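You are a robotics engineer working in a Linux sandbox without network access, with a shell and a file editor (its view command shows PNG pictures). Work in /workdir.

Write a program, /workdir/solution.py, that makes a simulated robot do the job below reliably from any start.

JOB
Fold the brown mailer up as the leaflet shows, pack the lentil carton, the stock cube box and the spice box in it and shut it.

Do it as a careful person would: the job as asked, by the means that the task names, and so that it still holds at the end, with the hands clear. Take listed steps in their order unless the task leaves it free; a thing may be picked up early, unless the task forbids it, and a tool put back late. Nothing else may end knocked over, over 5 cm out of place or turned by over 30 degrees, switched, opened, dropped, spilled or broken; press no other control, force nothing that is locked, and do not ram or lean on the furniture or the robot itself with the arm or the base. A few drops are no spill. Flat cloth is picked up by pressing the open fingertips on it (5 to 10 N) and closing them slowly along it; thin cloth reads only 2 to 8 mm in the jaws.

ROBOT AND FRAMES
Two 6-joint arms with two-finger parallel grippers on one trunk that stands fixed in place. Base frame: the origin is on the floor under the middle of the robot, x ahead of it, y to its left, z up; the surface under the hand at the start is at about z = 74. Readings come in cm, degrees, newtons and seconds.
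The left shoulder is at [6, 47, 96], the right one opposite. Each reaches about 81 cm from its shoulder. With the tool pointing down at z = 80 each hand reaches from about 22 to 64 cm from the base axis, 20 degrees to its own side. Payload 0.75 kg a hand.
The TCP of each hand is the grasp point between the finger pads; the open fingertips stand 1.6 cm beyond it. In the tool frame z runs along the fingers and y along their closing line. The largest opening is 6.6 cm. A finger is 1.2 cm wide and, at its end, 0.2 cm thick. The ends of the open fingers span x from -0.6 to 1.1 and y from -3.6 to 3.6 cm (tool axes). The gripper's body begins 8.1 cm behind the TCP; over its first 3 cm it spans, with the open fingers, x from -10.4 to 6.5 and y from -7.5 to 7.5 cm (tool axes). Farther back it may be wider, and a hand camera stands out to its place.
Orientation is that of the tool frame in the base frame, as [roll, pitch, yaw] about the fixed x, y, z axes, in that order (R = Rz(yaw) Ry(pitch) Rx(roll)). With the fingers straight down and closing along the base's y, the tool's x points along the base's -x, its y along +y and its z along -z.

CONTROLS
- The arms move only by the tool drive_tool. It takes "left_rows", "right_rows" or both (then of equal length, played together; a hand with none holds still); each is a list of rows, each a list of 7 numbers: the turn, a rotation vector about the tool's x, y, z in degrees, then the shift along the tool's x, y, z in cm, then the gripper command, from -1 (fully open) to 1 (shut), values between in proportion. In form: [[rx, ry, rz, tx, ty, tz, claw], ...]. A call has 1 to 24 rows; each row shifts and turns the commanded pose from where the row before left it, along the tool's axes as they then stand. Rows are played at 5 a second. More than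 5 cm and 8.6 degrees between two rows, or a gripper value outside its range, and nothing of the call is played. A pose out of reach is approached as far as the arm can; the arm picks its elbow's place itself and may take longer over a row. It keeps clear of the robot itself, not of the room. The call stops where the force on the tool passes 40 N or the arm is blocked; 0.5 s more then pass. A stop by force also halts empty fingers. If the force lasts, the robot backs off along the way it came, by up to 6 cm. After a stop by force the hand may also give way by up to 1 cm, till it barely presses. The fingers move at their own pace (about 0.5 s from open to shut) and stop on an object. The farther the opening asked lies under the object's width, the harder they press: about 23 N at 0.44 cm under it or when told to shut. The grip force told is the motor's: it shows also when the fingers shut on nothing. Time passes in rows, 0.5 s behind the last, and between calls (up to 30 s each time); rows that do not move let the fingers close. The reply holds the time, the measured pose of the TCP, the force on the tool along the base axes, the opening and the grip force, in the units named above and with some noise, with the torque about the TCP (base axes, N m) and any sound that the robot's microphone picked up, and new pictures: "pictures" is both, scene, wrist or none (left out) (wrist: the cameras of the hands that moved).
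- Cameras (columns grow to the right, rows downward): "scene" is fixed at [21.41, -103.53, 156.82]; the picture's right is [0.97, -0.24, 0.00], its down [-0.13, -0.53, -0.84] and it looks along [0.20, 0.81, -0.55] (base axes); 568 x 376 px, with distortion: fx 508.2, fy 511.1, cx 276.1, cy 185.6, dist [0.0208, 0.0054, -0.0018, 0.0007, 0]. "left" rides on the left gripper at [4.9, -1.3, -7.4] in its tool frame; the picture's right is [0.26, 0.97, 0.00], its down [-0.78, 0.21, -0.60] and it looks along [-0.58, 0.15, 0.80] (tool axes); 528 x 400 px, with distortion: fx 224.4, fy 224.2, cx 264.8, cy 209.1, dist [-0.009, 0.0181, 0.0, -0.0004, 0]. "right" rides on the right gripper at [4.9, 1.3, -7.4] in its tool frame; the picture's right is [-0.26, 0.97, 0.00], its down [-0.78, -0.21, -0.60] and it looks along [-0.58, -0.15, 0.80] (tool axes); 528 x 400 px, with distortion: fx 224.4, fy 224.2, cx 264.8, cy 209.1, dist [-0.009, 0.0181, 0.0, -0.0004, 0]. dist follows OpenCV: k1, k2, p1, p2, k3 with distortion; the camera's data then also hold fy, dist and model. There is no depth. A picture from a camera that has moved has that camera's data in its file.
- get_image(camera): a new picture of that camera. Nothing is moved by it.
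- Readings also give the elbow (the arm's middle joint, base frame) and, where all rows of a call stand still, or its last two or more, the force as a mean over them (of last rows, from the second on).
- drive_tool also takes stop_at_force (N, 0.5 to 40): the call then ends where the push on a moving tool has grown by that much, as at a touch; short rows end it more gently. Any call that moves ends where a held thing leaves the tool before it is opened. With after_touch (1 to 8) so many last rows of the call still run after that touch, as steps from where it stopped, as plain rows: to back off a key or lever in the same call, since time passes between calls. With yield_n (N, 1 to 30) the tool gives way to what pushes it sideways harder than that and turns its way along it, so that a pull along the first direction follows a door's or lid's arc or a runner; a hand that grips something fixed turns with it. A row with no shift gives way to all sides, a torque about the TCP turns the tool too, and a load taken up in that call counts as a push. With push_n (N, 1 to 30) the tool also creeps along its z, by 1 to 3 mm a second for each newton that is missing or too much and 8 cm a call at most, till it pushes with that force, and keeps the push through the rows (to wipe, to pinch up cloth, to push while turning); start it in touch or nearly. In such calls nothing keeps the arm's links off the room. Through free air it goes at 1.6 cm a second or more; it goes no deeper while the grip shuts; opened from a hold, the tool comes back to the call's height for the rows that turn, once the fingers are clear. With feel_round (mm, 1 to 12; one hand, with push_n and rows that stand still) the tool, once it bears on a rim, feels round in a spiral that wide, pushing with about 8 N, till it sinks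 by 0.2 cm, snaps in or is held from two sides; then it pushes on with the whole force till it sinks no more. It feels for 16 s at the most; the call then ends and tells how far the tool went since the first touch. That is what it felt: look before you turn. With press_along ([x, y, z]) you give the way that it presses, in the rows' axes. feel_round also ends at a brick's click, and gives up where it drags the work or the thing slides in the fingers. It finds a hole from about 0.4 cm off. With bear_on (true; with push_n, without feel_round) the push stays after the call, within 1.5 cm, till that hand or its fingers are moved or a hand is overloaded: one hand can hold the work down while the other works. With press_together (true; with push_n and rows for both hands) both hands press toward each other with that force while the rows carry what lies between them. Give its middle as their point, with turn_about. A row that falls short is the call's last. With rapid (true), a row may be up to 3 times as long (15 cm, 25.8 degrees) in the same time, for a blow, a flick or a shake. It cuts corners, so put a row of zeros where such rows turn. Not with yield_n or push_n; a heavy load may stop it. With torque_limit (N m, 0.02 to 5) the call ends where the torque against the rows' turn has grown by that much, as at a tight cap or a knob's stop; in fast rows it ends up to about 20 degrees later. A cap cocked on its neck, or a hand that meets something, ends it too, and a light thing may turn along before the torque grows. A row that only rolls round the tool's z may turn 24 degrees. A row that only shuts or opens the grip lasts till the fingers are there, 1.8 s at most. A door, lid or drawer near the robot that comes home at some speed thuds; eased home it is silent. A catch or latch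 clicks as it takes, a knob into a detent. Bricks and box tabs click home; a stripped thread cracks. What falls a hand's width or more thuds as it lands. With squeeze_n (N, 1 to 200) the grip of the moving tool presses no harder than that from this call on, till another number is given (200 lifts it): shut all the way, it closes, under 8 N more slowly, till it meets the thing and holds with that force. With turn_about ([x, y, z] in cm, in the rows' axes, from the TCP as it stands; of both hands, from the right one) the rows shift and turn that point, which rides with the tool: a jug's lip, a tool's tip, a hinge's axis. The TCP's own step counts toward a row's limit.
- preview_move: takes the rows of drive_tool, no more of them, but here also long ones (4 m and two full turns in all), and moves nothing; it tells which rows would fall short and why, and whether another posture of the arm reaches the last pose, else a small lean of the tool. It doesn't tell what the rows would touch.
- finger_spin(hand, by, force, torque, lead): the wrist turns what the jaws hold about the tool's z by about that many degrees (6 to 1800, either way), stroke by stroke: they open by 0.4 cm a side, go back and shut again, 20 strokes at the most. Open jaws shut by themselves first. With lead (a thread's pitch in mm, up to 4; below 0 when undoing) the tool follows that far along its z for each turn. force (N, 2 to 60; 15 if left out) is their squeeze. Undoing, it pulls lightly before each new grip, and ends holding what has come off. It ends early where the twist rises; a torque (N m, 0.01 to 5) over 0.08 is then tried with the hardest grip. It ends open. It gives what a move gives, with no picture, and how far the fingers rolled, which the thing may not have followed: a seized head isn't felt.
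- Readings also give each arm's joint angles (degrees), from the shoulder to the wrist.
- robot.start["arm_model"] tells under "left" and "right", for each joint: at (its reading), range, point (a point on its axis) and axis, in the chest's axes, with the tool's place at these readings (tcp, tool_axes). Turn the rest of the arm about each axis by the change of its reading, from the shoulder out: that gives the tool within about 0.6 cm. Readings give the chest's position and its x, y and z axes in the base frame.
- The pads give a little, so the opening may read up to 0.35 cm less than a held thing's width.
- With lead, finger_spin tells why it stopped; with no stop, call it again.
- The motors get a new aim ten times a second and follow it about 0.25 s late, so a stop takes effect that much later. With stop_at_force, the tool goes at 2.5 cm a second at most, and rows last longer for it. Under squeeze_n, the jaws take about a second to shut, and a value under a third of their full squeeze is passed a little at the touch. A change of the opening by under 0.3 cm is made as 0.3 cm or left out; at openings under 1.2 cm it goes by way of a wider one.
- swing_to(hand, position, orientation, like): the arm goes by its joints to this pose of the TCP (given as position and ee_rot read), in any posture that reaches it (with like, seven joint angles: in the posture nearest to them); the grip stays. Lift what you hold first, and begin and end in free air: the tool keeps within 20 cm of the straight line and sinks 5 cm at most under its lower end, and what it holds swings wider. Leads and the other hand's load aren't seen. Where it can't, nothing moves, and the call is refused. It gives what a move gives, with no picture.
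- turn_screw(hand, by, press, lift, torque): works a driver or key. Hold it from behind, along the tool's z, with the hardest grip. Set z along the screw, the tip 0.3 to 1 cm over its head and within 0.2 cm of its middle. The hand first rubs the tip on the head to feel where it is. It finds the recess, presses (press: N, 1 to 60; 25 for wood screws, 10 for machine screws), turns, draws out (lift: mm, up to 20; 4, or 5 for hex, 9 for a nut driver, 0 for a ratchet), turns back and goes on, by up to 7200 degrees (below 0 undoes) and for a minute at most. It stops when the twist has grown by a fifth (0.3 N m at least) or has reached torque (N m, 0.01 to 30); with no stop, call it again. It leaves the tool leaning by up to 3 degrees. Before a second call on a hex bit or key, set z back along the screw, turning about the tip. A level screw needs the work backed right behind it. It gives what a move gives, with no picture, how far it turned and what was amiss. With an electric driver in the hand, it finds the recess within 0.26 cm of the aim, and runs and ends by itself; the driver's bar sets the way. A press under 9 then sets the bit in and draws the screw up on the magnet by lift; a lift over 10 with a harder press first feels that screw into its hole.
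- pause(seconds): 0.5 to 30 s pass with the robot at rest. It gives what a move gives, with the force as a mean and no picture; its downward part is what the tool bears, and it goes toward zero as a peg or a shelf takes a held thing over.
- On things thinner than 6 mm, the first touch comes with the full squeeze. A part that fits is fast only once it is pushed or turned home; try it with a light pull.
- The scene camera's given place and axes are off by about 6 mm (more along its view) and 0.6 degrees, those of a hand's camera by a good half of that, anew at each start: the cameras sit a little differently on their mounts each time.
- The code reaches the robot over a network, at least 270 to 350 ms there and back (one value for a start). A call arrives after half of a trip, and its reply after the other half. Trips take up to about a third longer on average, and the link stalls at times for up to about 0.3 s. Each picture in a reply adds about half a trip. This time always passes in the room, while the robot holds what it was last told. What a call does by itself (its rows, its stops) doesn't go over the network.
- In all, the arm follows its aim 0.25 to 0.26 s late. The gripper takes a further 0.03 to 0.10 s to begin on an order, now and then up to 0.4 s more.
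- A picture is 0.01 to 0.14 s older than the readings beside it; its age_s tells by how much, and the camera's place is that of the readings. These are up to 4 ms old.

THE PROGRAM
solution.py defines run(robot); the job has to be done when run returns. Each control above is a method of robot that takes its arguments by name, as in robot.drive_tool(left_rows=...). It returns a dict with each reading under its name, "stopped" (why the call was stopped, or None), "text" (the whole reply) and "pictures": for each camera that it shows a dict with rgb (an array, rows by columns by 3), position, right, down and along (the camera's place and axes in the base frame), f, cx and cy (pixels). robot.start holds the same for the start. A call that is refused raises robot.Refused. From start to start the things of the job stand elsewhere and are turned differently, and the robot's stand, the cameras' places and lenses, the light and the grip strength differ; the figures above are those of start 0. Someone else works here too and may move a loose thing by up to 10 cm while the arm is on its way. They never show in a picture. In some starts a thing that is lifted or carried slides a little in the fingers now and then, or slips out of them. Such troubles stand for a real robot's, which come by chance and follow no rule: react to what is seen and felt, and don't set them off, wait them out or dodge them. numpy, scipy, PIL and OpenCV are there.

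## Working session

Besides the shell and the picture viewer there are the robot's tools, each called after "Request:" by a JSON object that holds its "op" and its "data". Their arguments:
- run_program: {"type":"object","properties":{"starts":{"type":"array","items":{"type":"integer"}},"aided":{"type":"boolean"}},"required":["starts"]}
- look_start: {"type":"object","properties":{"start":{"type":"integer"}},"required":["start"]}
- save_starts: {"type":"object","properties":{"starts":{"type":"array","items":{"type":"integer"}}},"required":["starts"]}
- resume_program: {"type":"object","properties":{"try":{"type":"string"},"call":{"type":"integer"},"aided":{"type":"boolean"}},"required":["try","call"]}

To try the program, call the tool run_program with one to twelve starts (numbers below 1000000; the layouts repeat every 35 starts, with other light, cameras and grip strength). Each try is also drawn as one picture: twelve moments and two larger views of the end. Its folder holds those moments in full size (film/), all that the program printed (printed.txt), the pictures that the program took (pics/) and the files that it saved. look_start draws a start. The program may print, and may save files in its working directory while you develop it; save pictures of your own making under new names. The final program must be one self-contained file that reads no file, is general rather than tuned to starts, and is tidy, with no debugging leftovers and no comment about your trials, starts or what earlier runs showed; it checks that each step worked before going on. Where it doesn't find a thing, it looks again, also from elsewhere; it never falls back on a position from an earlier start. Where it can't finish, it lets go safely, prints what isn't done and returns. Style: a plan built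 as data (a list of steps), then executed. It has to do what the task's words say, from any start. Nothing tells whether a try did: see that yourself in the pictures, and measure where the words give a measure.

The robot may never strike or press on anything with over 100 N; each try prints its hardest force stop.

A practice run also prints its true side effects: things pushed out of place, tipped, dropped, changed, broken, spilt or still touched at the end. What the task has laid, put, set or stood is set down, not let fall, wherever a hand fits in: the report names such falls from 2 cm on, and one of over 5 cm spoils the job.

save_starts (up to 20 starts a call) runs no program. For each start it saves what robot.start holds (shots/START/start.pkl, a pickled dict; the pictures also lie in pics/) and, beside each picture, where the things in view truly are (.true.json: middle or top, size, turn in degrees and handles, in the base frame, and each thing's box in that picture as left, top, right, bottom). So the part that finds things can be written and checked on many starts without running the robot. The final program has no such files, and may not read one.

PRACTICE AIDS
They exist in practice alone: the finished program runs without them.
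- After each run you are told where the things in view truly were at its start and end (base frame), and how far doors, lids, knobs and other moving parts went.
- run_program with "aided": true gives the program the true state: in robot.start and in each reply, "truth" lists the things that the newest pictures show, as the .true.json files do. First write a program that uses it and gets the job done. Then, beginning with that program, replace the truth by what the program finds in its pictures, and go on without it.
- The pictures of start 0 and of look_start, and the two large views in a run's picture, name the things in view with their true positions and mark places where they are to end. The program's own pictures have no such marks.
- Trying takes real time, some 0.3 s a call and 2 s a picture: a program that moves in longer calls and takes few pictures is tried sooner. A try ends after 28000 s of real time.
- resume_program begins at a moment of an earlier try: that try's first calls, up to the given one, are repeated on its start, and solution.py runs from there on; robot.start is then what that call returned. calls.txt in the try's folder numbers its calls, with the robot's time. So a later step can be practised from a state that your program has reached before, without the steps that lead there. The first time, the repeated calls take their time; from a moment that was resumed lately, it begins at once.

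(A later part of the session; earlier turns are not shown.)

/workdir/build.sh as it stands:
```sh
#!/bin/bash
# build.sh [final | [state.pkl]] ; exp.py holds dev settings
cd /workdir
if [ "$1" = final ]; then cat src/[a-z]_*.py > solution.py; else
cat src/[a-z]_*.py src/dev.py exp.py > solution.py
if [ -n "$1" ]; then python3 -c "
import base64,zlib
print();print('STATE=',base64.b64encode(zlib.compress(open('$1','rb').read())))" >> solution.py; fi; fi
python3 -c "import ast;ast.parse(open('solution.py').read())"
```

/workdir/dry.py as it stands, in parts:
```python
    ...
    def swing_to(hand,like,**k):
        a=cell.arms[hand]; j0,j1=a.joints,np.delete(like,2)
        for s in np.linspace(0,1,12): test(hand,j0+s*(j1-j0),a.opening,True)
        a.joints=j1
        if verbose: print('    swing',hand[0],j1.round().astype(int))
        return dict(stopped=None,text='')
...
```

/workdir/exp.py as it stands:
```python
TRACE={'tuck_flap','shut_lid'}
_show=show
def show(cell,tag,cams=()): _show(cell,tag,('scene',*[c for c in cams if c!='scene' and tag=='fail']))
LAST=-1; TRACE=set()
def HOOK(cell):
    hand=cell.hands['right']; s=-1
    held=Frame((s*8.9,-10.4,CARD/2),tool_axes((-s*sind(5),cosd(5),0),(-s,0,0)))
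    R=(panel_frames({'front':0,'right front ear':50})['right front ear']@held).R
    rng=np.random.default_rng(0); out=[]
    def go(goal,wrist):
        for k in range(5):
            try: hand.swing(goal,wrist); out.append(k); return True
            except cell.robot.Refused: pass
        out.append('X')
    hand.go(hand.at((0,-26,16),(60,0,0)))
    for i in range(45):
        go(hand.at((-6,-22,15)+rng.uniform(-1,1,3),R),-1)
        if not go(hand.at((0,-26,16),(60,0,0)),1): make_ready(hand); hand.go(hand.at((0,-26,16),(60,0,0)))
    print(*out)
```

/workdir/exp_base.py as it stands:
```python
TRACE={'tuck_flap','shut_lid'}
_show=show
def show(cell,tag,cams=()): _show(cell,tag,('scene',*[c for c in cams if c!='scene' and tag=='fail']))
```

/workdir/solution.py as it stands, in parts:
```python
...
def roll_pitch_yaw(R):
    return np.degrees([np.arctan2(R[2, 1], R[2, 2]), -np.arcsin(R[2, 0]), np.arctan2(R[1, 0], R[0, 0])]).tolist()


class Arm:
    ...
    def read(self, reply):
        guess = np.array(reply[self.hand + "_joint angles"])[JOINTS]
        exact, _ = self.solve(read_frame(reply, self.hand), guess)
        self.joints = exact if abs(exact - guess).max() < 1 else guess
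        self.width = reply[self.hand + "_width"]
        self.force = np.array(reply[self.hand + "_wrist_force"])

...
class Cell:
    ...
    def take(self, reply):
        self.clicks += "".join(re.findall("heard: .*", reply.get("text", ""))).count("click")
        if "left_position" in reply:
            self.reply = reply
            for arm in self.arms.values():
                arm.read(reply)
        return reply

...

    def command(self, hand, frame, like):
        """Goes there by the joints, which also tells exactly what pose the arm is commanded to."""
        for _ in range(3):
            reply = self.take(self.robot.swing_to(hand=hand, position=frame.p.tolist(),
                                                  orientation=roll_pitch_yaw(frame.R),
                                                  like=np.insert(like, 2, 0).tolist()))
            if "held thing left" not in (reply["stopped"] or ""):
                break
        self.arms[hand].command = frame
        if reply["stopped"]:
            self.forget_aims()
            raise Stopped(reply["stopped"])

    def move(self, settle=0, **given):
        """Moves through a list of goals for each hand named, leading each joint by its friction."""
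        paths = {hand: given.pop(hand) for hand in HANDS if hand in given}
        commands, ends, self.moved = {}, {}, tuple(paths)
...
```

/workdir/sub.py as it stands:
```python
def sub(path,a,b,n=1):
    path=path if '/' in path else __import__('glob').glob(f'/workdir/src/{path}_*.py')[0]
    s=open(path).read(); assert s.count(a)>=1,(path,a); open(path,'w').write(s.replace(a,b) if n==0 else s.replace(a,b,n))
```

Request:
{"op": "resume_program", "data": {"try": "083_start1006", "call": 267}}

```text
start 1006: the program ran to its end; ended at 781 s after 94 calls; force stops 0; side effects: none; picture: runs/086_start1006/film.png
truly, at the start (base frame, cm): brown mailer middle [34.6, 3.7, 74.1], turned -94.0 degrees; lentil carton middle [43.5, 27.6, 74.9], turned -111.0 degrees; brown mailer inside top [35.0, 3.7, 74.3], turned -94.0 degrees; stock cube box middle [54.5, 23.3, 74.9], turned -109.0 degrees; spice box middle [40.7, -23.3, 74.9], turned -104.0 degrees; brown mailer left front ear middle [26.7, 16.3, 74.1], turned to -0.0 degrees (shut 90.0, open 0.0); brown mailer left outer wall middle [35.4, 16.4, 74.1], turned to -0.0 degrees (shut 90.0, open 0.0); brown mailer left wall top middle [35.6, 19.6, 74.1], turned to 0.0 degrees (shut 90.0, open 0.0); brown mailer left inner wall middle [35.9, 22.8, 74.1], turned to 0.0 degrees (shut 90.0, open 0.0); brown mailer right front ear middle [25.1, -7.8, 74.1], turned to -0.0 degrees (shut 90.0, open 0.0); brown mailer front wall middle [25.8, 4.3, 74.1], turned to 0.0 degrees (shut 90.0, open 0.0); brown mailer left back ear middle [44.0, 15.2, 74.1], turned to 0.0 degrees (shut 90.0, open 0.0); brown mailer right outer wall middle [33.7, -9.0, 74.1], turned to -0.0 degrees (shut 90.0,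 open 0.0); brown mailer right wall top middle [33.5, -12.3, 74.1], turned to 0.0 degrees (shut 90.0, open 0.0); brown mailer right inner wall middle [33.3, -15.4, 74.1], turned to 0.0 degrees (shut 90.0, open 0.0); brown mailer back wall middle [43.4, 3.1, 74.1], turned to -0.0 degrees (shut 90.0, open 0.0)
truly, at the end (base frame, cm): brown mailer middle [42.0, 3.9, 74.2], turned -88.0 degrees; lentil carton middle [50.3, 36.3, 74.9], turned -82.0 degrees; brown mailer inside top [42.4, 3.9, 74.3], turned -88.0 degrees; stock cube box middle [55.8, 27.7, 74.9], turned -82.0 degrees; spice box middle [58.3, -22.4, 74.9], turned -91.0 degrees; brown mailer left inner wall middle [41.4, 22.9, 75.0], turned to 16.8 degrees (shut 90.0, open 0.0); brown mailer right lid wing middle [50.2, -6.7, 85.6], turned to -0.4 degrees (shut 90.0, open 0.0); brown mailer right inner wall middle [42.6, -15.2, 75.0], turned to 16.4 degrees (shut 90.0, open 0.0); brown mailer left lid wing middle [49.5, 14.9, 85.7], turned to 0.5 degrees (shut 90.0, open 0.0); brown mailer left wall top middle [41.5, 19.8, 74.2], turned to 0.3 degrees (shut 90.0, open 0.0); brown mailer left front ear middle [32.9, 15.7, 74.2], turned to 1.2 degrees (shut 90.0, open 0.0); brown mailer right wall top middle [42.5, -12.1, 74.2], turned to 0.8 degrees (shut 90.0, open 0.0); brown mailer left outer wall middle [41.6, 16.6, 74.1], turned to -0.0 degrees (shut 90.0, open 0.0); brown mailer right back ear middle [49.3, -8.0, 76.8], turned to -12.1 degrees (shut 90.0, open 0.0); brown mailer left back ear middle [48.3, 16.2, 76.8], turned to -7.3 degrees (shut 90.0, open 0.0); brown mailer right outer wall middle [42.4, -8.9, 74.1], turned to -0.0 degrees (shut 90.0, open 0.0)
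truly, parts that move: brown mailer left front ear turns from 90 (shut) to 0 (open) degrees: -0 at the start, -0 to 1.2 on the way, 1.2 at the end; brown mailer left outer wall turns from 90 (shut) to 0 (open) degrees: -0 at the start, -0 to -0 on the way, -0 at the end; brown mailer left wall top turns from 90 (shut) to 0 (open) degrees: 0 at the start, 0 to 0.3 on the way, 0.3 at the end; brown mailer left inner wall turns from 90 (shut) to 0 (open) degrees: 0 at the start, 0 to 16.8 on the way, 16.8 at the end; brown mailer right front ear turns from 90 (shut) to 0 (open) degrees: -0 at the start, -0 to 18.5 on the way, 18.5 at the end; brown mailer front wall turns from 90 (shut) to 0 (open) degrees: 0 at the start, 0 to 0 on the way, 0 at the end; brown mailer left back ear turns from 90 (shut) to 0 (open) degrees: 0 at the start, -7.3 to 0 on the way, -7.3 at the end; brown mailer right outer wall turns from 90 (shut) to 0 (open) degrees: -0 at the start, -0 to -0 on the way, -0 at the end
0 0 0 0 0 0 0 0 0 1 0 0 0 0 0 0 0 0 0 0 0 0 0 0 0 0 0 0 0 0 0 0 0 0 0 0 0 0 0 0 0 0 1 0 0 0 0 1 0 0 0 0 0 0 0 0 0 0 0 0 0 0 0 0 0 0 0 0 0 0 0 0 0 0 0 0 0 0 0 0 0 0 0 0 0 0 0 0 0 0
done
```

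```bash
cd /workdir && python3 - <<'E'
from sub import sub
import glob
f='/workdir/'+[p for p in glob.glob('src/[a-z]_*.py') if 'def command(self' in open(p).read()][0]
sub(f,'''        """Goes there by the joints, which also tells exactly what pose the arm is commanded to."""
        for _ in range(3):
            reply = self.take(self.robot.swing_to(hand=hand, position=frame.p.tolist(),
                                                  orientation=roll_pitch_yaw(frame.R),
                                                  like=np.insert(like, 2, 0).tolist()))
            if "held thing left" not in (reply["stopped"] or ""):
                break
''','''        """Goes there by the joints, which also tells exactly what pose the arm is commanded to.

        A refusal is not taken as final at once, since the robot seeks its way anew each time.
        """
        for last_try in (False, False, False, True):
            try:
                reply = self.take(self.robot.swing_to(hand=hand, position=frame.p.tolist(),
                                                      orientation=roll_pitch_yaw(frame.R),
                                                      like=np.insert(like, 2, 0).tolist()))
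                if "held thing left" not in (reply["stopped"] or ""):
                    break
            except self.robot.Refused:
                if last_try:
                    raise
''')
E
cp exp_base.py exp.py; ./build.sh final; python3 - <<'E'
import re
s=open('/workdir/solution.py').read()
print('long',[i+1 for i,l in enumerate(s.split('\n')) if len(l)>120])
print('blank before rule',[s[:m.start()].count('\n')+1 for m in re.finditer(r'[^\n]\n\n# -----',s)])
print('bad words',re.findall(r'truth|open\(|pickle|start \d',s))
E
python3 -m pyflakes solution.py 2>&1 | head; diff old/final_078.py solution.py
```

```text
long []
blank before rule [140, 845]
bad words []
python3.13: No module named pyflakes
690,696c690,703
<         """Goes there by the joints, which also tells exactly what pose the arm is commanded to."""
<         for _ in range(3):
<             reply = self.take(self.robot.swing_to(hand=hand, position=frame.p.tolist(),
<                                                   orientation=roll_pitch_yaw(frame.R),
<                                                   like=np.insert(like, 2, 0).tolist()))
<             if "held thing left" not in (reply["stopped"] or ""):
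<                 break
---
>         """Goes there by the joints, which also tells exactly what pose the arm is commanded to.
> 
>         A refusal is not taken as final at once, since the robot seeks its way anew each time.
>         """
>         for last_try in (False, False, False, True):
>             try:
>                 reply = self.take(self.robot.swing_to(hand=hand, position=frame.p.tolist(),
>                                                       orientation=roll_pitch_yaw(frame.R),
>                                                       like=np.insert(like, 2, 0).tolist()))
>                 if "held thing left" not in (reply["stopped"] or ""):
>                     break
>             except self.robot.Refused:
>                 if last_try:
>                     raise
820a828,835
>     def can_reach(self, goal):
>         """Whether the robot, which keeps its hands well off its own body, would go there from here."""
>         arm = self.arm
>         joints, _ = arm.joints_for(goal.tip, arm.aim)
>         step = arm.command.inverse() @ arm.command_for(joints, arm.lead(arm.lag, arm.aim, joints), goal.push)
>         reply = self.cell.robot.preview_move(**{self.name + "_rows": [np.r_[rotvec(step.R), step.p, 1].tolist()]})
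>         return "short by" not in reply["text"]
> 
1409c1424
<     """Slides the blank there under the fingertips of both hands, which keep clear of its cuts and of a raised lid."""
---
>     """Slides the blank there under the fingertips, which keep clear of its cuts, of a raised lid and of the robot."""
1411,1416c1426,1433
< 
<     def touch(hand, z, **more):
<         if cell.angles.get("back", 0) > 20:
<             return hand.at((-2.5, -11.5, z), (90, 7, 0), 5, **more)
<         near_robot = start.out(hand.mirror @ (2.5, -12.3, 0))[0] < 28.5
<         return hand.at((8.8, -8, z) if near_robot else (2.5, -12.3, z), (90, 20, 0), 3, **more)
---
>     if cell.angles.get("back", 0) > 20:
>         choices, axes, opening, nearest = [(-2.5, -11.5), (0.5, -11.5)], (90, 7, 0), 5, 26.7
>     else:
>         choices, axes, opening, nearest = [(2.5, -12.3), (8.8, -8)], (90, 20, 0), 3, 28.5
>     spots = {hand: spot for hand in cell.hands.values() for spot in reversed(choices)
>              if start.out(hand.mirror @ (*spot, 0))[0] > nearest}
>     if not spots:
>         raise Failed("the blank lies too close to the robot")
1419c1436
<         return lambda hand: [touch(hand, z, frame=frame, **more) for z in heights]
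---
>         return lambda hand: [hand.at((*spots[hand], z), axes, opening, frame=frame, **more) for z in heights]
1425,1427c1442,1448
<     both(cell, path(7, 4, 1), settle=0.15)
<     both(cell, path(0.45, pace=0.3))
<     both(cell, drag)
---
> 
>     def move(path, **options):
>         cell.move(**{hand.name: path(hand) for hand in spots}, **options)
> 
>     move(path(7, 4, 1), settle=0.15)
>     move(path(0.45, pace=0.3))
>     move(drag)
1429c1450
<     both(cell, path(0.45, 4, 11, frame=target))
---
>     move(path(0.45, 4, 11, frame=target))
1467c1488
<     hand, s, top = cell.hands[name], 1 if wall == "back" else -1, 158
---
>     hand, s = cell.hands[name], 1 if wall == "back" else -1
1495a1517
>     top = next((angle for angle in (158, 153, 148) if hand.can_reach(swung(angle + 2))), 143)
1763c1785
<     hand.go(*[on_lid(angle, force=2) for angle in (80, 87) if angle > lid])
---
>     hand.go(*[on_lid(max(angle, lid), force=2) for angle in (80, 87)])
1824a1847,1852
> def is_shut(cell):
>     """Whether the lid was felt to come home and has stayed down, with no flap sticking out in front."""
>     look(cell, {"lid": 90, "flap": 90})
>     return "shut" in cell.felt and cell.angles["lid"] > 84 and cell.angles["lid"] + cell.angles["flap"] > 140
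> 
> 
1868c1896
<     Step("shut the lid", shut_lid, (), creased("shut", lid=(85, 90, 180), flap=(75, 90, 180)), 4, (1.7, 4.5)),
---
>     Step("shut the lid", shut_lid, (), is_shut, 4, (1.7, 4.5)),
```

```bash
cd /workdir && python3 - <<'E'
import glob
for p in sorted(glob.glob('src/[a-z]_*.py'))[1:]:
    s=open(p).read()
    if s.startswith('\n# ---'): open(p,'w').write('\n'+s); print('fixed',p)
E
./build.sh final; python3 -c "
import re
s=open('/workdir/solution.py').read()
print([s[:m.start()].count('\n')+1 for m in re.finditer(r'[^\n]\n\n# -----',s)], len(re.findall(r'\n\n\n\n',s)))"; cp solution.py old/final_087.py; cp -r src old/src_087
```

```text
fixed src/b_model.py
fixed src/c_cam.py
fixed src/d_arm.py
fixed src/e_cell.py
fixed src/f_find.py
[] 3
```

Request:
{"op": "run_program", "data": {"starts": [1012,1013,1014,1015,1016,1017,1018,1019,1020,1021,1022,1041]}}

```text
start 1012: the program ran to its end; ended at 1341 s after 655 calls; force stops 0; side effects: none; picture: runs/087_start1012/film.png
truly, at the start (base frame, cm): brown mailer middle [33.4, -4.3, 74.1], turned -90.0 degrees; lentil carton middle [46.1, 32.3, 74.9], turned -57.0 degrees; brown mailer inside top [33.8, -4.3, 74.3], turned -90.0 degrees; stock cube box middle [54.4, 18.4, 74.9], turned -71.0 degrees; spice box middle [59.8, -19.1, 74.9], turned -61.0 degrees; brown mailer right outer wall middle [33.3, -17.0, 74.1], turned to -0.0 degrees (shut 90.0, open 0.0); brown mailer back wall middle [42.2, -4.3, 74.1], turned to -0.0 degrees (shut 90.0, open 0.0); brown mailer right wall top middle [33.3, -20.3, 74.1], turned to 0.0 degrees (shut 90.0, open 0.0); brown mailer front wall middle [24.6, -4.2, 74.1], turned to 0.0 degrees (shut 90.0, open 0.0); brown mailer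 right back ear middle [42.0, -16.4, 74.1], turned to 0.0 degrees (shut 90.0, open 0.0); brown mailer right front ear middle [24.6, -16.3, 74.1], turned to -0.0 degrees (shut 90.0, open 0.0); brown mailer right inner wall middle [33.3, -23.4, 74.1], turned to 0.0 degrees (shut 90.0, open 0.0); brown mailer lid middle [50.8, -4.4, 74.1], turned to -0.0 degrees (shut 90.0, open 0.0); brown mailer right lid wing middle [50.9, -15.2, 74.1], turned to 0.0 degrees (shut 90.0, open 0.0); brown mailer left outer wall middle [33.5, 8.5, 74.1], turned to -0.0 degrees (shut 90.0, open 0.0); brown mailer left inner wall middle [33.5, 14.9, 74.1], turned to 0.0 degrees (shut 90.0, open 0.0)
truly, at the end (base frame, cm): brown mailer right wall top middle [39.2, -8.1, 80.0], turned to 81.9 degrees (shut 90.0, open 0.0); brown mailer left wall top middle [39.0, 10.9, 79.9], turned to 92.8 degrees (shut 90.0, open 0.0); brown mailer left outer wall middle [39.0, 11.3, 77.1], turned to 89.5 degrees (shut 90.0, open 0.0); brown mailer right outer wall middle [39.2, -8.4, 77.1], turned to 89.6 degrees (shut 90.0, open 0.0); brown mailer right inner wall middle [39.2, -7.7, 77.2], turned to 97.3 degrees (shut 90.0, open 0.0); brown mailer left lid wing middle [39.0, 10.1, 77.6], turned to 91.9 degrees (shut 90.0, open 0.0); brown mailer left inner wall middle [39.0, 10.6, 77.1], turned to 86.5 degrees (shut 90.0, open 0.0); brown mailer right lid wing middle [39.2, -6.9, 77.6], turned to 99.2 degrees (shut 90.0, open 0.0); eight-sided hub middle [26.0, -38.5, 77.9], turned -90.0 degrees; brown mailer lid middle [39.1, 1.4, 79.7], turned to 91.1 degrees (shut 90.0, open 0.0); brown mailer front wall middle [33.2, 1.4, 77.0], turned to 89.2 degrees (shut 90.0, open 0.0); brown mailer tuck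 flap middle [33.5, 1.4, 76.9], turned to 88.5 degrees (shut 90.0, open 0.0); marble foot middle [40.0, -38.5, 76.7], turned -90.0 degrees; brown mailer back wall middle [44.9, 1.5, 77.1], turned to 91.2 degrees (shut 90.0, open 0.0); yoghurt maker cover middle [34.2, 56.0, 79.6], turned 180.0 degrees; square post middle [54.5, -43.0, 75.2], turned -98.0 degrees
truly, parts that move: brown mailer right outer wall turns from 90 (shut) to 0 (open) degrees: -0 at the start, -0.2 to 90.6 on the way, 89.6 at the end; brown mailer back wall turns from 90 (shut) to 0 (open) degrees: -0 at the start, -0.6 to 149.3 on the way, 91.2 at the end; brown mailer right wall top turns from 90 (shut) to 0 (open) degrees: 0 at the start, -0.3 to 98.1 on the way, 81.9 at the end; brown mailer front wall turns from 90 (shut) to 0 (open) degrees: 0 at the start, 0 to 149.1 on the way, 89.2 at the end; brown mailer right back ear turns from 90 (shut) to 0 (open) degrees: 0 at the start, -16.6 to 164.3 on the way, 89.5 at the end; brown mailer right front ear turns from 90 (shut) to 0 (open) degrees: -0 at the start, -36.3 to 160.4 on the way, 89.5 at the end; brown mailer right inner wall turns from 90 (shut) to 0 (open) degrees: 0 at the start, 0 to 109.9 on the way, 97.3 at the end; brown mailer lid turns from 90 (shut) to 0 (open) degrees: -0 at the start, -5 to 91.1 on the way, 91.1 at the end
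The mailer is folded, packed and shut.

start 1013: the program ran to its end; ended at 997 s after 510 calls; force stops 0; side effects: none; picture: runs/087_start1013/film.png
truly, at the start (base frame, cm): brown mailer middle [33.5, -8.6, 74.1], turned -77.0 degrees; lentil carton middle [45.6, 31.2, 74.9], turned -105.0 degrees; brown mailer inside top [33.9, -8.5, 74.3], turned -77.0 degrees; stock cube box middle [60.9, 12.3, 74.9], turned -82.0 degrees; spice box middle [49.2, -25.1, 74.9], turned -88.0 degrees; brown mailer right front ear middle [27.7, -22.3, 74.1], turned to -0.0 degrees (shut 90.0, open 0.0); brown mailer right outer wall middle [36.3, -21.0, 74.1], turned to -0.0 degrees (shut 90.0, open 0.0); brown mailer front wall middle [25.0, -10.5, 74.1], turned to 0.0 degrees (shut 90.0, open 0.0); brown mailer right wall top middle [37.0, -24.2, 74.1], turned to 0.0 degrees (shut 90.0, open 0.0); brown mailer right inner wall middle [37.7, -27.3, 74.1], turned to 0.0 degrees (shut 90.0, open 0.0); brown mailer left inner wall middle [29.3, 10.1, 74.1], turned to 0.0 degrees (shut 90.0, open 0.0); brown mailer right back ear middle [44.6, -18.5, 74.1], turned to 0.0 degrees (shut 90.0, open 0.0); brown mailer left wall top middle [30.0, 7.0, 74.1], turned to 0.0 degrees (shut 90.0, open 0.0); brown mailer back wall middle [42.1, -6.6, 74.1], turned to -0.0 degrees (shut 90.0, open 0.0); brown mailer left outer wall middle [30.7, 3.9, 74.1], turned to -0.0 degrees (shut 90.0, open 0.0); brown mailer left front ear middle [22.4, 1.3, 74.1], turned to -0.0 degrees (shut 90.0, open 0.0)
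truly, at the end (base frame, cm): brown mailer middle [39.7, 1.1, 74.1], turned -90.0 degrees; lentil carton middle [48.9, 42.9, 74.9], turned -107.0 degrees; brown mailer inside top [40.1, 1.1, 74.3], turned -90.0 degrees; stock cube box middle [56.5, 27.8, 74.9], turned -83.0 degrees; spice box middle [58.5, -22.8, 74.9], turned -91.0 degrees; yoghurt maker cover middle [34.3, 55.9, 79.6], turned -179.0 degrees; brown mailer right lid wing middle [45.7, -9.8, 85.8], turned to -1.1 degrees (shut 90.0, open 0.0); brown mailer right wall top middle [39.6, -8.4, 80.0], turned to 80.3 degrees (shut 90.0, open 0.0); brown mailer right outer wall middle [39.6, -8.7, 77.1], turned to 89.6 degrees (shut 90.0, open 0.0); brown mailer right inner wall middle [39.6, -8.0, 77.2], turned to 98.9 degrees (shut 90.0, open 0.0); yoghurt maker middle [61.0, 57.0, 76.5], turned 180.0 degrees; eight-sided hub middle [26.0, -38.5, 77.9], turned -90.0 degrees; marble foot middle [40.0, -38.5, 76.7], turned -90.0 degrees; brown mailer tuck flap middle [45.8, 1.1, 94.0], turned to 0.1 degrees (shut 90.0, open 0.0); brown mailer lid middle [45.7, 1.1, 85.7], turned to -0.2 degrees (shut 90.0, open 0.0); brown mailer front wall middle [33.8, 1.2, 77.0], turned to 89.5 degrees (shut 90.0, open 0.0)
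truly, parts that move: brown mailer right front ear turns from 90 (shut) to 0 (open) degrees: -0 at the start, -37.6 to 163.9 on the way, 89.5 at the end; brown mailer right outer wall turns from 90 (shut) to 0 (open) degrees: -0 at the start, -0.2 to 90.6 on the way, 89.6 at the end; brown mailer front wall turns from 90 (shut) to 0 (open) degrees: 0 at the start, 0 to 149.9 on the way, 89.5 at the end; brown mailer right wall top turns from 90 (shut) to 0 (open) degrees: 0 at the start, -0.2 to 98.7 on the way, 80.3 at the end; brown mailer right inner wall turns from 90 (shut) to 0 (open) degrees: 0 at the start, 0 to 108 on the way, 98.9 at the end; brown mailer left inner wall turns from 90 (shut) to 0 (open) degrees: 0 at the start, 0 to 109.2 on the way, 98 at the end; brown mailer right back ear turns from 90 (shut) to 0 (open) degrees: 0 at the start, -13.4 to 162 on the way, 89.5 at the end; brown mailer left wall top turns from 90 (shut) to 0 (open) degrees: 0 at the start, -0.2 to 98.7 on the way, 81.2 at the end
Could not pack the lentil carton: the left hand cannot reach [45.9 39.1 78.8].
Not done: pack the lentil carton; pack the stock cube box; make room between them; pack the spice box; make room for the wings; crease the tuck flap; fold the left wing in; fold the right wing in; set the box straight; shut the lid.

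start 1014: the program ran to its end; ended at 1273 s after 606 calls; force stops 0; side effects: none; picture: runs/087_start1014/film.png
truly, at the start (base frame, cm): brown mailer middle [36.0, 1.8, 74.1], turned -99.0 degrees; lentil carton middle [41.9, 32.1, 74.9], turned -119.0 degrees; brown mailer inside top [36.4, 1.7, 74.3], turned -99.0 degrees; stock cube box middle [54.1, 24.5, 74.9], turned -91.0 degrees; spice box middle [57.5, -21.5, 74.9], turned -82.0 degrees; brown mailer left inner wall middle [38.8, 20.7, 74.1], turned to 0.0 degrees (shut 90.0, open 0.0); brown mailer right outer wall middle [34.1, -10.8, 74.1], turned to -0.0 degrees (shut 90.0, open 0.0); brown mailer right wall top middle [33.6, -14.0, 74.1], turned to 0.0 degrees (shut 90.0, open 0.0); brown mailer left wall top middle [38.3, 17.6, 74.1], turned to 0.0 degrees (shut 90.0, open 0.0); brown mailer right inner wall middle [33.1, -17.2, 74.1], turned to 0.0 degrees (shut 90.0, open 0.0); brown mailer left outer wall middle [37.9, 14.4, 74.1], turned to -0.0 degrees (shut 90.0, open 0.0); brown mailer right front ear middle [25.6, -8.9, 74.1], turned to -0.0 degrees (shut 90.0, open 0.0); brown mailer left back ear middle [46.3, 12.5, 74.1], turned to 0.0 degrees (shut 90.0, open 0.0); brown mailer right back ear middle [42.8, -11.5, 74.1], turned to 0.0 degrees (shut 90.0, open 0.0); brown mailer left front ear middle [29.2, 15.0, 74.1], turned to -0.0 degrees (shut 90.0, open 0.0); brown mailer front wall middle [27.3, 3.1, 74.1], turned to 0.0 degrees (shut 90.0, open 0.0)
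truly, at the end (base frame, cm): brown mailer right wall top middle [38.7, -8.3, 80.0], turned to 81.6 degrees (shut 90.0, open 0.0); brown mailer left wall top middle [39.4, 10.7, 80.0], turned to 82.8 degrees (shut 90.0, open 0.0); brown mailer right outer wall middle [38.7, -8.6, 77.1], turned to 89.6 degrees (shut 90.0, open 0.0); brown mailer left outer wall middle [39.4, 11.1, 77.1], turned to 89.6 degrees (shut 90.0, open 0.0); brown mailer right inner wall middle [38.7, -7.9, 77.2], turned to 97.6 degrees (shut 90.0, open 0.0); brown mailer left inner wall middle [39.4, 10.4, 77.2], turned to 96.5 degrees (shut 90.0, open 0.0); brown mailer left lid wing middle [39.3, 9.8, 77.6], turned to 94.3 degrees (shut 90.0, open 0.0); brown mailer right lid wing middle [38.7, -7.3, 77.6], turned to 95.7 degrees (shut 90.0, open 0.0); eight-sided hub middle [26.0, -38.5, 77.9], turned -90.0 degrees; brown mailer lid middle [39.1, 1.2, 79.7], turned to 91.0 degrees (shut 90.0, open 0.0); brown mailer front wall middle [33.1, 1.4, 77.0], turned to 89.1 degrees (shut 90.0, open 0.0); brown mailer tuck flap middle [33.4, 1.4, 76.9], turned to 88.6 degrees (shut 90.0, open 0.0); marble foot middle [40.0, -38.5, 76.7], turned -90.0 degrees; brown mailer back wall middle [44.9, 1.0, 77.1], turned to 91.3 degrees (shut 90.0, open 0.0); yoghurt maker cover middle [34.2, 56.0, 79.6], turned 180.0 degrees; square post middle [54.5, -43.0, 75.2], turned -98.0 degrees
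truly, parts that move: brown mailer left inner wall turns from 90 (shut) to 0 (open) degrees: 0 at the start, 0 to 109.7 on the way, 96.5 at the end; brown mailer right outer wall turns from 90 (shut) to 0 (open) degrees: -0 at the start, -0.2 to 90.5 on the way, 89.6 at the end; brown mailer right wall top turns from 90 (shut) to 0 (open) degrees: 0 at the start, -0.1 to 98.5 on the way, 81.6 at the end; brown mailer left wall top turns from 90 (shut) to 0 (open) degrees: 0 at the start, -1.5 to 98.7 on the way, 82.8 at the end; brown mailer right inner wall turns from 90 (shut) to 0 (open) degrees: 0 at the start, 0 to 109.9 on the way, 97.6 at the end; brown mailer left outer wall turns from 90 (shut) to 0 (open) degrees: -0 at the start, -0.2 to 90.6 on the way, 89.6 at the end; brown mailer right front ear turns from 90 (shut) to 0 (open) degrees: -0 at the start, -37.2 to 161.4 on the way, 89.5 at the end; brown mailer left back ear turns from 90 (shut) to 0 (open) degrees: 0 at the start, -39.5 to 161 on the way, 89.5 at the end
The mailer is folded, packed and shut.

start 1015: the program ran to its end; ended at 1373 s after 650 calls; force stops 0; side effects: none; picture: runs/087_start1015/film.png
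truly, at the start (base frame, cm): brown mailer middle [33.6, -3.4, 74.1], turned -93.0 degrees; lentil carton middle [42.2, 25.1, 74.9], turned -101.0 degrees; brown mailer inside top [34.0, -3.4, 74.3], turned -93.0 degrees; stock cube box middle [47.4, 14.7, 74.9], turned -113.0 degrees; spice box middle [50.0, -24.7, 74.9], turned -76.0 degrees; brown mailer left inner wall middle [34.6, 15.8, 74.1], turned to 0.0 degrees (shut 90.0, open 0.0); brown mailer left wall top middle [34.4, 12.6, 74.1], turned to 0.0 degrees (shut 90.0, open 0.0); brown mailer left outer wall middle [34.3, 9.3, 74.1], turned to -0.0 degrees (shut 90.0, open 0.0); brown mailer left front ear middle [25.6, 9.1, 74.1], turned to -0.0 degrees (shut 90.0, open 0.0); brown mailer right front ear middle [24.4, -15.0, 74.1], turned to -0.0 degrees (shut 90.0, open 0.0); brown mailer front wall middle [24.9, -2.9, 74.1], turned to 0.0 degrees (shut 90.0, open 0.0); brown mailer right outer wall middle [33.0, -16.1, 74.1], turned to -0.0 degrees (shut 90.0, open 0.0); brown mailer left back ear middle [42.9, 8.3, 74.1], turned to 0.0 degrees (shut 90.0, open 0.0); brown mailer right wall top middle [32.8, -19.4, 74.1], turned to 0.0 degrees (shut 90.0, open 0.0); brown mailer right inner wall middle [32.7, -22.5, 74.1], turned to 0.0 degrees (shut 90.0, open 0.0); brown mailer right back ear middle [41.7, -15.9, 74.1], turned to 0.0 degrees (shut 90.0, open 0.0)
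truly, at the end (base frame, cm): brown mailer right wall top middle [38.6, -7.8, 80.0], turned to 82.3 degrees (shut 90.0, open 0.0); brown mailer left wall top middle [38.9, 11.2, 79.9], turned to 93.4 degrees (shut 90.0, open 0.0); brown mailer right outer wall middle [38.6, -8.1, 77.1], turned to 89.6 degrees (shut 90.0, open 0.0); brown mailer left outer wall middle [38.9, 11.6, 77.1], turned to 89.5 degrees (shut 90.0, open 0.0); brown mailer right inner wall middle [38.6, -7.4, 77.2], turned to 96.9 degrees (shut 90.0, open 0.0); brown mailer left lid wing middle [38.9, 10.3, 77.6], turned to 92.2 degrees (shut 90.0, open 0.0); brown mailer right lid wing middle [38.6, -6.8, 77.6], turned to 95.7 degrees (shut 90.0, open 0.0); brown mailer left inner wall middle [38.9, 10.9, 77.1], turned to 85.9 degrees (shut 90.0, open 0.0); eight-sided hub middle [26.0, -38.5, 77.9], turned -90.0 degrees; brown mailer lid middle [38.8, 1.7, 79.7], turned to 90.8 degrees (shut 90.0, open 0.0); brown mailer front wall middle [32.8, 1.8, 77.0], turned to 89.1 degrees (shut 90.0, open 0.0); brown mailer tuck flap middle [33.1, 1.8, 77.0], turned to 88.8 degrees (shut 90.0, open 0.0); marble foot middle [40.0, -38.5, 76.7], turned -90.0 degrees; brown mailer back wall middle [44.6, 1.6, 77.1], turned to 91.3 degrees (shut 90.0, open 0.0); yoghurt maker cover middle [34.2, 56.0, 79.6], turned 180.0 degrees; square post middle [54.5, -43.0, 75.2], turned -98.0 degrees
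truly, parts that move: brown mailer left inner wall turns from 90 (shut) to 0 (open) degrees: 0 at the start, 0 to 109.2 on the way, 85.9 at the end; brown mailer left wall top turns from 90 (shut) to 0 (open) degrees: 0 at the start, -0.1 to 98.7 on the way, 93.4 at the end; brown mailer left outer wall turns from 90 (shut) to 0 (open) degrees: -0 at the start, -0.2 to 90.6 on the way, 89.5 at the end; brown mailer left front ear turns from 90 (shut) to 0 (open) degrees: -0 at the start, -32 to 167 on the way, 89.5 at the end; brown mailer right front ear turns from 90 (shut) to 0 (open) degrees: -0 at the start, -37 to 159 on the way, 89.5 at the end; brown mailer front wall turns from 90 (shut) to 0 (open) degrees: 0 at the start, 0 to 149.2 on the way, 89.1 at the end; brown mailer right outer wall turns from 90 (shut) to 0 (open) degrees: -0 at the start, -0.2 to 90.5 on the way, 89.6 at the end; brown mailer left back ear turns from 90 (shut) to 0 (open) degrees: 0 at the start, -39.3 to 162.6 on the way, 89.5 at the end
The mailer is folded, packed and shut.

start 1016: the program ran to its end; ended at 1367 s after 652 calls; force stops 0; side effects: none; picture: runs/087_start1016/film.png
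truly, at the start (base frame, cm): brown mailer middle [31.2, -1.5, 74.1], turned -68.0 degrees; lentil carton middle [43.7, 27.7, 74.9], turned -89.0 degrees; brown mailer inside top [31.6, -1.4, 74.3], turned -68.0 degrees; stock cube box middle [53.2, 21.8, 74.9], turned -88.0 degrees; spice box middle [54.1, -15.7, 74.9], turned -126.0 degrees; brown mailer front wall middle [23.1, -4.9, 74.1], turned to 0.0 degrees (shut 90.0, open 0.0); brown mailer right front ear middle [27.8, -16.0, 74.1], turned to -0.0 degrees (shut 90.0, open 0.0); brown mailer left lid wing middle [43.3, 15.2, 74.1], turned to 0.0 degrees (shut 90.0, open 0.0); brown mailer right outer wall middle [36.1, -13.3, 74.1], turned to -0.0 degrees (shut 90.0, open 0.0); brown mailer right wall top middle [37.3, -16.3, 74.1], turned to 0.0 degrees (shut 90.0, open 0.0); brown mailer right inner wall middle [38.5, -19.2, 74.1], turned to 0.0 degrees (shut 90.0, open 0.0); yoghurt maker cover middle [34.2, 56.0, 79.6], turned 180.0 degrees; brown mailer left back ear middle [34.6, 13.0, 74.1], turned to 0.0 degrees (shut 90.0, open 0.0); brown mailer right back ear middle [43.8, -9.4, 74.1], turned to 0.0 degrees (shut 90.0, open 0.0); brown mailer back wall middle [39.3, 1.9, 74.1], turned to -0.0 degrees (shut 90.0, open 0.0); brown mailer left front ear middle [18.6, 6.4, 74.1], turned to -0.0 degrees (shut 90.0, open 0.0)
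truly, at the end (base frame, cm): brown mailer left wall top middle [39.0, 11.4, 79.9], turned to 92.9 degrees (shut 90.0, open 0.0); brown mailer right wall top middle [39.5, -7.6, 80.0], turned to 83.7 degrees (shut 90.0, open 0.0); brown mailer left outer wall middle [39.0, 11.8, 77.1], turned to 89.5 degrees (shut 90.0, open 0.0); brown mailer right outer wall middle [39.5, -7.9, 77.1], turned to 89.6 degrees (shut 90.0, open 0.0); brown mailer right inner wall middle [39.4, -7.2, 77.2], turned to 95.5 degrees (shut 90.0, open 0.0); brown mailer left inner wall middle [39.0, 11.1, 77.1], turned to 86.3 degrees (shut 90.0, open 0.0); brown mailer left lid wing middle [39.0, 10.4, 77.6], turned to 94.5 degrees (shut 90.0, open 0.0); brown mailer right lid wing middle [39.4, -6.5, 77.6], turned to 96.7 degrees (shut 90.0, open 0.0); eight-sided hub middle [26.0, -38.5, 77.9], turned -90.0 degrees; brown mailer lid middle [39.3, 1.9, 79.7], turned to 91.0 degrees (shut 90.0, open 0.0); brown mailer front wall middle [33.3, 1.8, 77.0], turned to 89.1 degrees (shut 90.0, open 0.0); brown mailer tuck flap middle [33.6, 1.8, 76.9], turned to 88.6 degrees (shut 90.0, open 0.0); marble foot middle [40.0, -38.5, 76.7], turned -90.0 degrees; brown mailer back wall middle [45.1, 2.1, 77.1], turned to 91.3 degrees (shut 90.0, open 0.0); yoghurt maker cover middle [34.2, 56.0, 79.6], turned 180.0 degrees; square post middle [54.5, -43.0, 75.2], turned -98.0 degrees
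truly, parts that move: brown mailer front wall turns from 90 (shut) to 0 (open) degrees: 0 at the start, 0 to 149.2 on the way, 89.1 at the end; brown mailer right front ear turns from 90 (shut) to 0 (open) degrees: -0 at the start, -36.9 to 158.5 on the way, 89.5 at the end; brown mailer left lid wing turns from 90 (shut) to 0 (open) degrees: 0 at the start, 0 to 163.7 on the way, 94.5 at the end; brown mailer right outer wall turns from 90 (shut) to 0 (open) degrees: -0 at the start, -0.2 to 90.5 on the way, 89.6 at the end; brown mailer right wall top turns from 90 (shut) to 0 (open) degrees: 0 at the start, 0 to 98.9 on the way, 83.7 at the end; brown mailer right inner wall turns from 90 (shut) to 0 (open) degrees: 0 at the start, 0 to 110 on the way, 95.5 at the end; brown mailer left back ear turns from 90 (shut) to 0 (open) degrees: 0 at the start, -39.4 to 165 on the way, 89.5 at the end; brown mailer right back ear turns from 90 (shut) to 0 (open) degrees: 0 at the start, -17.8 to 162.1 on the way, 89.5 at the end
The mailer is folded, packed and shut.

start 1017: the program ran to its end; ended at 1316 s after 636 calls; force stops 0; side effects: none; picture: runs/087_start1017/film.png
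truly, at the start (base frame, cm): brown mailer middle [28.7, -0.3, 74.1], turned -72.0 degrees; lentil carton middle [52.8, 27.2, 74.9], turned -98.0 degrees; brown mailer inside top [29.1, -0.2, 74.3], turned -72.0 degrees; stock cube box middle [58.7, 16.8, 74.9], turned -73.0 degrees; spice box middle [57.2, -24.7, 74.9], turned -84.0 degrees; brown mailer right outer wall middle [32.6, -12.4, 74.1], turned to -0.0 degrees (shut 90.0, open 0.0); brown mailer right wall top middle [33.6, -15.5, 74.1], turned to 0.0 degrees (shut 90.0, open 0.0); brown mailer right inner wall middle [34.6, -18.5, 74.1], turned to 0.0 degrees (shut 90.0, open 0.0); brown mailer right back ear middle [40.6, -9.1, 74.1], turned to 0.0 degrees (shut 90.0, open 0.0); brown mailer right front ear middle [24.2, -14.5, 74.1], turned to -0.0 degrees (shut 90.0, open 0.0); brown mailer left back ear middle [33.2, 13.9, 74.1], turned to 0.0 degrees (shut 90.0, open 0.0); brown mailer left lid wing middle [42.0, 15.4, 74.1], turned to 0.0 degrees (shut 90.0, open 0.0); brown mailer left inner wall middle [22.8, 18.0, 74.1], turned to 0.0 degrees (shut 90.0, open 0.0); brown mailer left wall top middle [23.7, 14.9, 74.1], turned to 0.0 degrees (shut 90.0, open 0.0); brown mailer back wall middle [37.1, 2.4, 74.1], turned to -0.0 degrees (shut 90.0, open 0.0); brown mailer left outer wall middle [24.7, 11.8, 74.1], turned to -0.0 degrees (shut 90.0, open 0.0)
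truly, at the end (base frame, cm): brown mailer right wall top middle [38.6, -8.3, 80.0], turned to 82.5 degrees (shut 90.0, open 0.0); brown mailer left wall top middle [38.5, 10.7, 80.0], turned to 81.3 degrees (shut 90.0, open 0.0); brown mailer right outer wall middle [38.6, -8.7, 77.1], turned to 89.6 degrees (shut 90.0, open 0.0); brown mailer left outer wall middle [38.5, 11.0, 77.1], turned to 89.6 degrees (shut 90.0, open 0.0); brown mailer right inner wall middle [38.6, -8.0, 77.2], turned to 96.7 degrees (shut 90.0, open 0.0); brown mailer left inner wall middle [38.5, 10.3, 77.2], turned to 98.0 degrees (shut 90.0, open 0.0); brown mailer right lid wing middle [38.6, -7.3, 77.6], turned to 96.4 degrees (shut 90.0, open 0.0); brown mailer left lid wing middle [38.5, 9.8, 77.6], turned to 93.0 degrees (shut 90.0, open 0.0); eight-sided hub middle [26.0, -38.5, 77.9], turned -90.0 degrees; brown mailer lid middle [38.5, 1.2, 79.7], turned to 91.0 degrees (shut 90.0, open 0.0); brown mailer front wall middle [32.6, 1.1, 77.0], turned to 89.1 degrees (shut 90.0, open 0.0); brown mailer tuck flap middle [32.9, 1.1, 76.9], turned to 88.6 degrees (shut 90.0, open 0.0); marble foot middle [40.0, -38.5, 76.7], turned -90.0 degrees; brown mailer back wall middle [44.4, 1.2, 77.1], turned to 91.3 degrees (shut 90.0, open 0.0); yoghurt maker cover middle [34.2, 56.0, 79.6], turned 180.0 degrees; square post middle [54.5, -43.0, 75.2], turned -98.0 degrees
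truly, parts that move: brown mailer right outer wall turns from 90 (shut) to 0 (open) degrees: -0 at the start, -0.2 to 90.5 on the way, 89.6 at the end; brown mailer right wall top turns from 90 (shut) to 0 (open) degrees: 0 at the start, 0 to 98.6 on the way, 82.5 at the end; brown mailer right inner wall turns from 90 (shut) to 0 (open) degrees: 0 at the start, 0 to 110.1 on the way, 96.7 at the end; brown mailer right back ear turns from 90 (shut) to 0 (open) degrees: 0 at the start, -14.4 to 161.7 on the way, 89.5 at the end; brown mailer right front ear turns from 90 (shut) to 0 (open) degrees: -0 at the start, -36.8 to 159.9 on the way, 89.5 at the end; brown mailer left back ear turns from 90 (shut) to 0 (open) degrees: 0 at the start, -38.6 to 161.9 on the way, 89.5 at the end; brown mailer left lid wing turns from 90 (shut) to 0 (open) degrees: 0 at the start, 0 to 161.7 on the way, 93 at the end; brown mailer left inner wall turns from 90 (shut) to 0 (open) degrees: 0 at the start, 0 to 111.1 on the way, 98 at the end
The mailer is folded, packed and shut.

start 1018: the program ran to its end; ended at 1378 s after 658 calls; force stops 0; side effects: none; picture: runs/087_start1018/film.png
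truly, at the start (base frame, cm): brown mailer middle [36.3, -7.9, 74.1], turned -66.0 degrees; lentil carton middle [42.5, 26.2, 74.9], turned -60.0 degrees; brown mailer inside top [36.7, -7.7, 74.3], turned -66.0 degrees; stock cube box middle [46.7, 18.0, 74.9], turned -91.0 degrees; spice box middle [54.0, -23.8, 74.9], turned -83.0 degrees; brown mailer left back ear middle [39.2, 6.7, 74.1], turned to 0.0 degrees (shut 90.0, open 0.0); brown mailer left lid wing middle [47.8, 9.2, 74.1], turned to 0.0 degrees (shut 90.0, open 0.0); brown mailer left inner wall middle [28.4, 9.6, 74.1], turned to 0.0 degrees (shut 90.0, open 0.0); brown mailer left wall top middle [29.7, 6.7, 74.1], turned to 0.0 degrees (shut 90.0, open 0.0); brown mailer left outer wall middle [31.0, 3.7, 74.1], turned to -0.0 degrees (shut 90.0, open 0.0); brown mailer front wall middle [28.3, -11.5, 74.1], turned to 0.0 degrees (shut 90.0, open 0.0); brown mailer back wall middle [44.3, -4.2, 74.1], turned to -0.0 degrees (shut 90.0, open 0.0); brown mailer lid middle [52.2, -0.7, 74.1], turned to -0.0 degrees (shut 90.0, open 0.0); brown mailer left front ear middle [23.4, -0.4, 74.1], turned to -0.0 degrees (shut 90.0, open 0.0); brown mailer right front ear middle [33.4, -22.5, 74.1], turned to -0.0 degrees (shut 90.0, open 0.0); brown mailer tuck flap middle [59.7, 2.7, 74.1], turned to -0.0 degrees (shut 90.0, open 0.0)
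truly, at the end (base frame, cm): brown mailer right wall top middle [38.1, -8.7, 80.0], turned to 81.4 degrees (shut 90.0, open 0.0); brown mailer left wall top middle [38.7, 10.3, 79.9], turned to 93.5 degrees (shut 90.0, open 0.0); brown mailer right outer wall middle [38.1, -9.1, 77.1], turned to 89.6 degrees (shut 90.0, open 0.0); brown mailer right inner wall middle [38.1, -8.4, 77.2], turned to 97.8 degrees (shut 90.0, open 0.0); brown mailer right lid wing middle [38.1, -7.7, 77.6], turned to 94.6 degrees (shut 90.0, open 0.0); brown mailer left outer wall middle [38.7, 10.6, 77.1], turned to 89.5 degrees (shut 90.0, open 0.0); brown mailer left inner wall middle [38.7, 9.9, 77.1], turned to 85.8 degrees (shut 90.0, open 0.0); brown mailer left lid wing middle [38.7, 9.3, 77.6], turned to 94.8 degrees (shut 90.0, open 0.0); eight-sided hub middle [26.0, -38.5, 77.9], turned -90.0 degrees; brown mailer lid middle [38.4, 0.8, 79.7], turned to 91.0 degrees (shut 90.0, open 0.0); brown mailer front wall middle [32.5, 1.0, 77.0], turned to 89.1 degrees (shut 90.0, open 0.0); brown mailer tuck flap middle [32.8, 1.0, 76.9], turned to 88.6 degrees (shut 90.0, open 0.0); marble foot middle [40.0, -38.5, 76.7], turned -90.0 degrees; brown mailer back wall middle [44.2, 0.6, 77.1], turned to 91.3 degrees (shut 90.0, open 0.0); square post middle [54.5, -43.0, 75.2], turned -98.0 degrees; yoghurt maker cover middle [34.2, 56.0, 79.6], turned 180.0 degrees
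truly, parts that move: brown mailer left back ear turns from 90 (shut) to 0 (open) degrees: 0 at the start, -38.6 to 160.2 on the way, 89.5 at the end; brown mailer left lid wing turns from 90 (shut) to 0 (open) degrees: 0 at the start, 0 to 164.3 on the way, 94.8 at the end; brown mailer left inner wall turns from 90 (shut) to 0 (open) degrees: 0 at the start, 0 to 107.5 on the way, 85.8 at the end; brown mailer left wall top turns from 90 (shut) to 0 (open) degrees: 0 at the start, -0.2 to 98.7 on the way, 93.5 at the end; brown mailer left outer wall turns from 90 (shut) to 0 (open) degrees: -0 at the start, -0.2 to 90.6 on the way, 89.5 at the end; brown mailer front wall turns from 90 (shut) to 0 (open) degrees: 0 at the start, 0 to 149.5 on the way, 89.1 at the end; brown mailer back wall turns from 90 (shut) to 0 (open) degrees: -0 at the start, -0 to 148.8 on the way, 91.3 at the end; brown mailer lid turns from 90 (shut) to 0 (open) degrees: -0 at the start, -5.4 to 91 on the way, 91 at the end
The mailer is folded, packed and shut.

start 1019: the program ran to its end; ended at 1416 s after 703 calls; force stops 0; side effects: none; picture: runs/087_start1019/film.png
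truly, at the start (base frame, cm): brown mailer middle [32.6, 4.9, 74.1], turned -109.0 degrees; lentil carton middle [48.7, 27.7, 74.9], turned -96.0 degrees; brown mailer inside top [33.0, 4.8, 74.3], turned -109.0 degrees; stock cube box middle [51.7, 17.3, 74.9], turned -76.0 degrees; spice box middle [42.0, -19.0, 74.9], turned -110.0 degrees; brown mailer left inner wall middle [38.9, 23.0, 74.1], turned to 0.0 degrees (shut 90.0, open 0.0); brown mailer left wall top middle [37.9, 20.0, 74.1], turned to 0.0 degrees (shut 90.0, open 0.0); brown mailer left outer wall middle [36.8, 16.9, 74.1], turned to -0.0 degrees (shut 90.0, open 0.0); brown mailer left front ear middle [28.4, 19.2, 74.1], turned to -0.0 degrees (shut 90.0, open 0.0); brown mailer left back ear middle [44.8, 13.5, 74.1], turned to 0.0 degrees (shut 90.0, open 0.0); brown mailer right wall top middle [27.4, -10.2, 74.1], turned to 0.0 degrees (shut 90.0, open 0.0); brown mailer right inner wall middle [26.3, -13.2, 74.1], turned to 0.0 degrees (shut 90.0, open 0.0); brown mailer right outer wall middle [28.4, -7.1, 74.1], turned to -0.0 degrees (shut 90.0, open 0.0); yoghurt maker cover middle [34.2, 56.0, 79.6], turned 180.0 degrees; brown mailer left lid wing middle [52.8, 9.3, 74.1], turned to 0.0 degrees (shut 90.0, open 0.0); brown mailer right back ear middle [36.8, -9.4, 74.1], turned to 0.0 degrees (shut 90.0, open 0.0)
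truly, at the end (base frame, cm): brown mailer left wall top middle [39.4, 10.7, 80.0], turned to 85.1 degrees (shut 90.0, open 0.0); brown mailer right wall top middle [39.9, -8.3, 80.0], turned to 84.4 degrees (shut 90.0, open 0.0); brown mailer left outer wall middle [39.4, 11.1, 77.1], turned to 89.5 degrees (shut 90.0, open 0.0); brown mailer right outer wall middle [39.9, -8.6, 77.1], turned to 89.5 degrees (shut 90.0, open 0.0); brown mailer left lid wing middle [39.5, 9.8, 77.7], turned to 93.5 degrees (shut 90.0, open 0.0); brown mailer left inner wall middle [39.4, 10.3, 77.2], turned to 94.1 degrees (shut 90.0, open 0.0); brown mailer right inner wall middle [39.9, -7.9, 77.2], turned to 94.9 degrees (shut 90.0, open 0.0); brown mailer right lid wing middle [39.9, -7.3, 77.7], turned to 94.7 degrees (shut 90.0, open 0.0); eight-sided hub middle [26.0, -38.5, 77.9], turned -90.0 degrees; brown mailer lid middle [39.8, 1.2, 79.8], turned to 90.5 degrees (shut 90.0, open 0.0); brown mailer tuck flap middle [34.1, 1.1, 77.1], turned to 89.1 degrees (shut 90.0, open 0.0); brown mailer front wall middle [33.8, 1.1, 77.0], turned to 89.6 degrees (shut 90.0, open 0.0); marble foot middle [40.0, -38.5, 76.7], turned -90.0 degrees; brown mailer back wall middle [45.5, 1.4, 77.1], turned to 90.8 degrees (shut 90.0, open 0.0); square post middle [54.5, -43.0, 75.2], turned -98.0 degrees; yoghurt maker cover middle [34.2, 56.0, 79.6], turned 180.0 degrees
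truly, parts that move: brown mailer left inner wall turns from 90 (shut) to 0 (open) degrees: 0 at the start, 0 to 110.4 on the way, 94.1 at the end; brown mailer left wall top turns from 90 (shut) to 0 (open) degrees: 0 at the start, -0.1 to 98.7 on the way, 85.1 at the end; brown mailer left outer wall turns from 90 (shut) to 0 (open) degrees: -0 at the start, -0.2 to 90.6 on the way, 89.5 at the end; brown mailer left front ear turns from 90 (shut) to 0 (open) degrees: -0 at the start, -28.7 to 166.3 on the way, 89.5 at the end; brown mailer left back ear turns from 90 (shut) to 0 (open) degrees: 0 at the start, -40 to 161.9 on the way, 89.6 at the end; brown mailer right wall top turns from 90 (shut) to 0 (open) degrees: 0 at the start, -0.1 to 98.8 on the way, 84.4 at the end; brown mailer right inner wall turns from 90 (shut) to 0 (open) degrees: 0 at the start, 0 to 103.3 on the way, 94.9 at the end; brown mailer right outer wall turns from 90 (shut) to 0 (open) degrees: -0 at the start, -0.2 to 90.5 on the way, 89.5 at the end
The mailer is folded, packed and shut.

start 1020: the program ran to its end; ended at 1360 s after 657 calls; force stops 0; side effects: none; picture: runs/087_start1020/film.png
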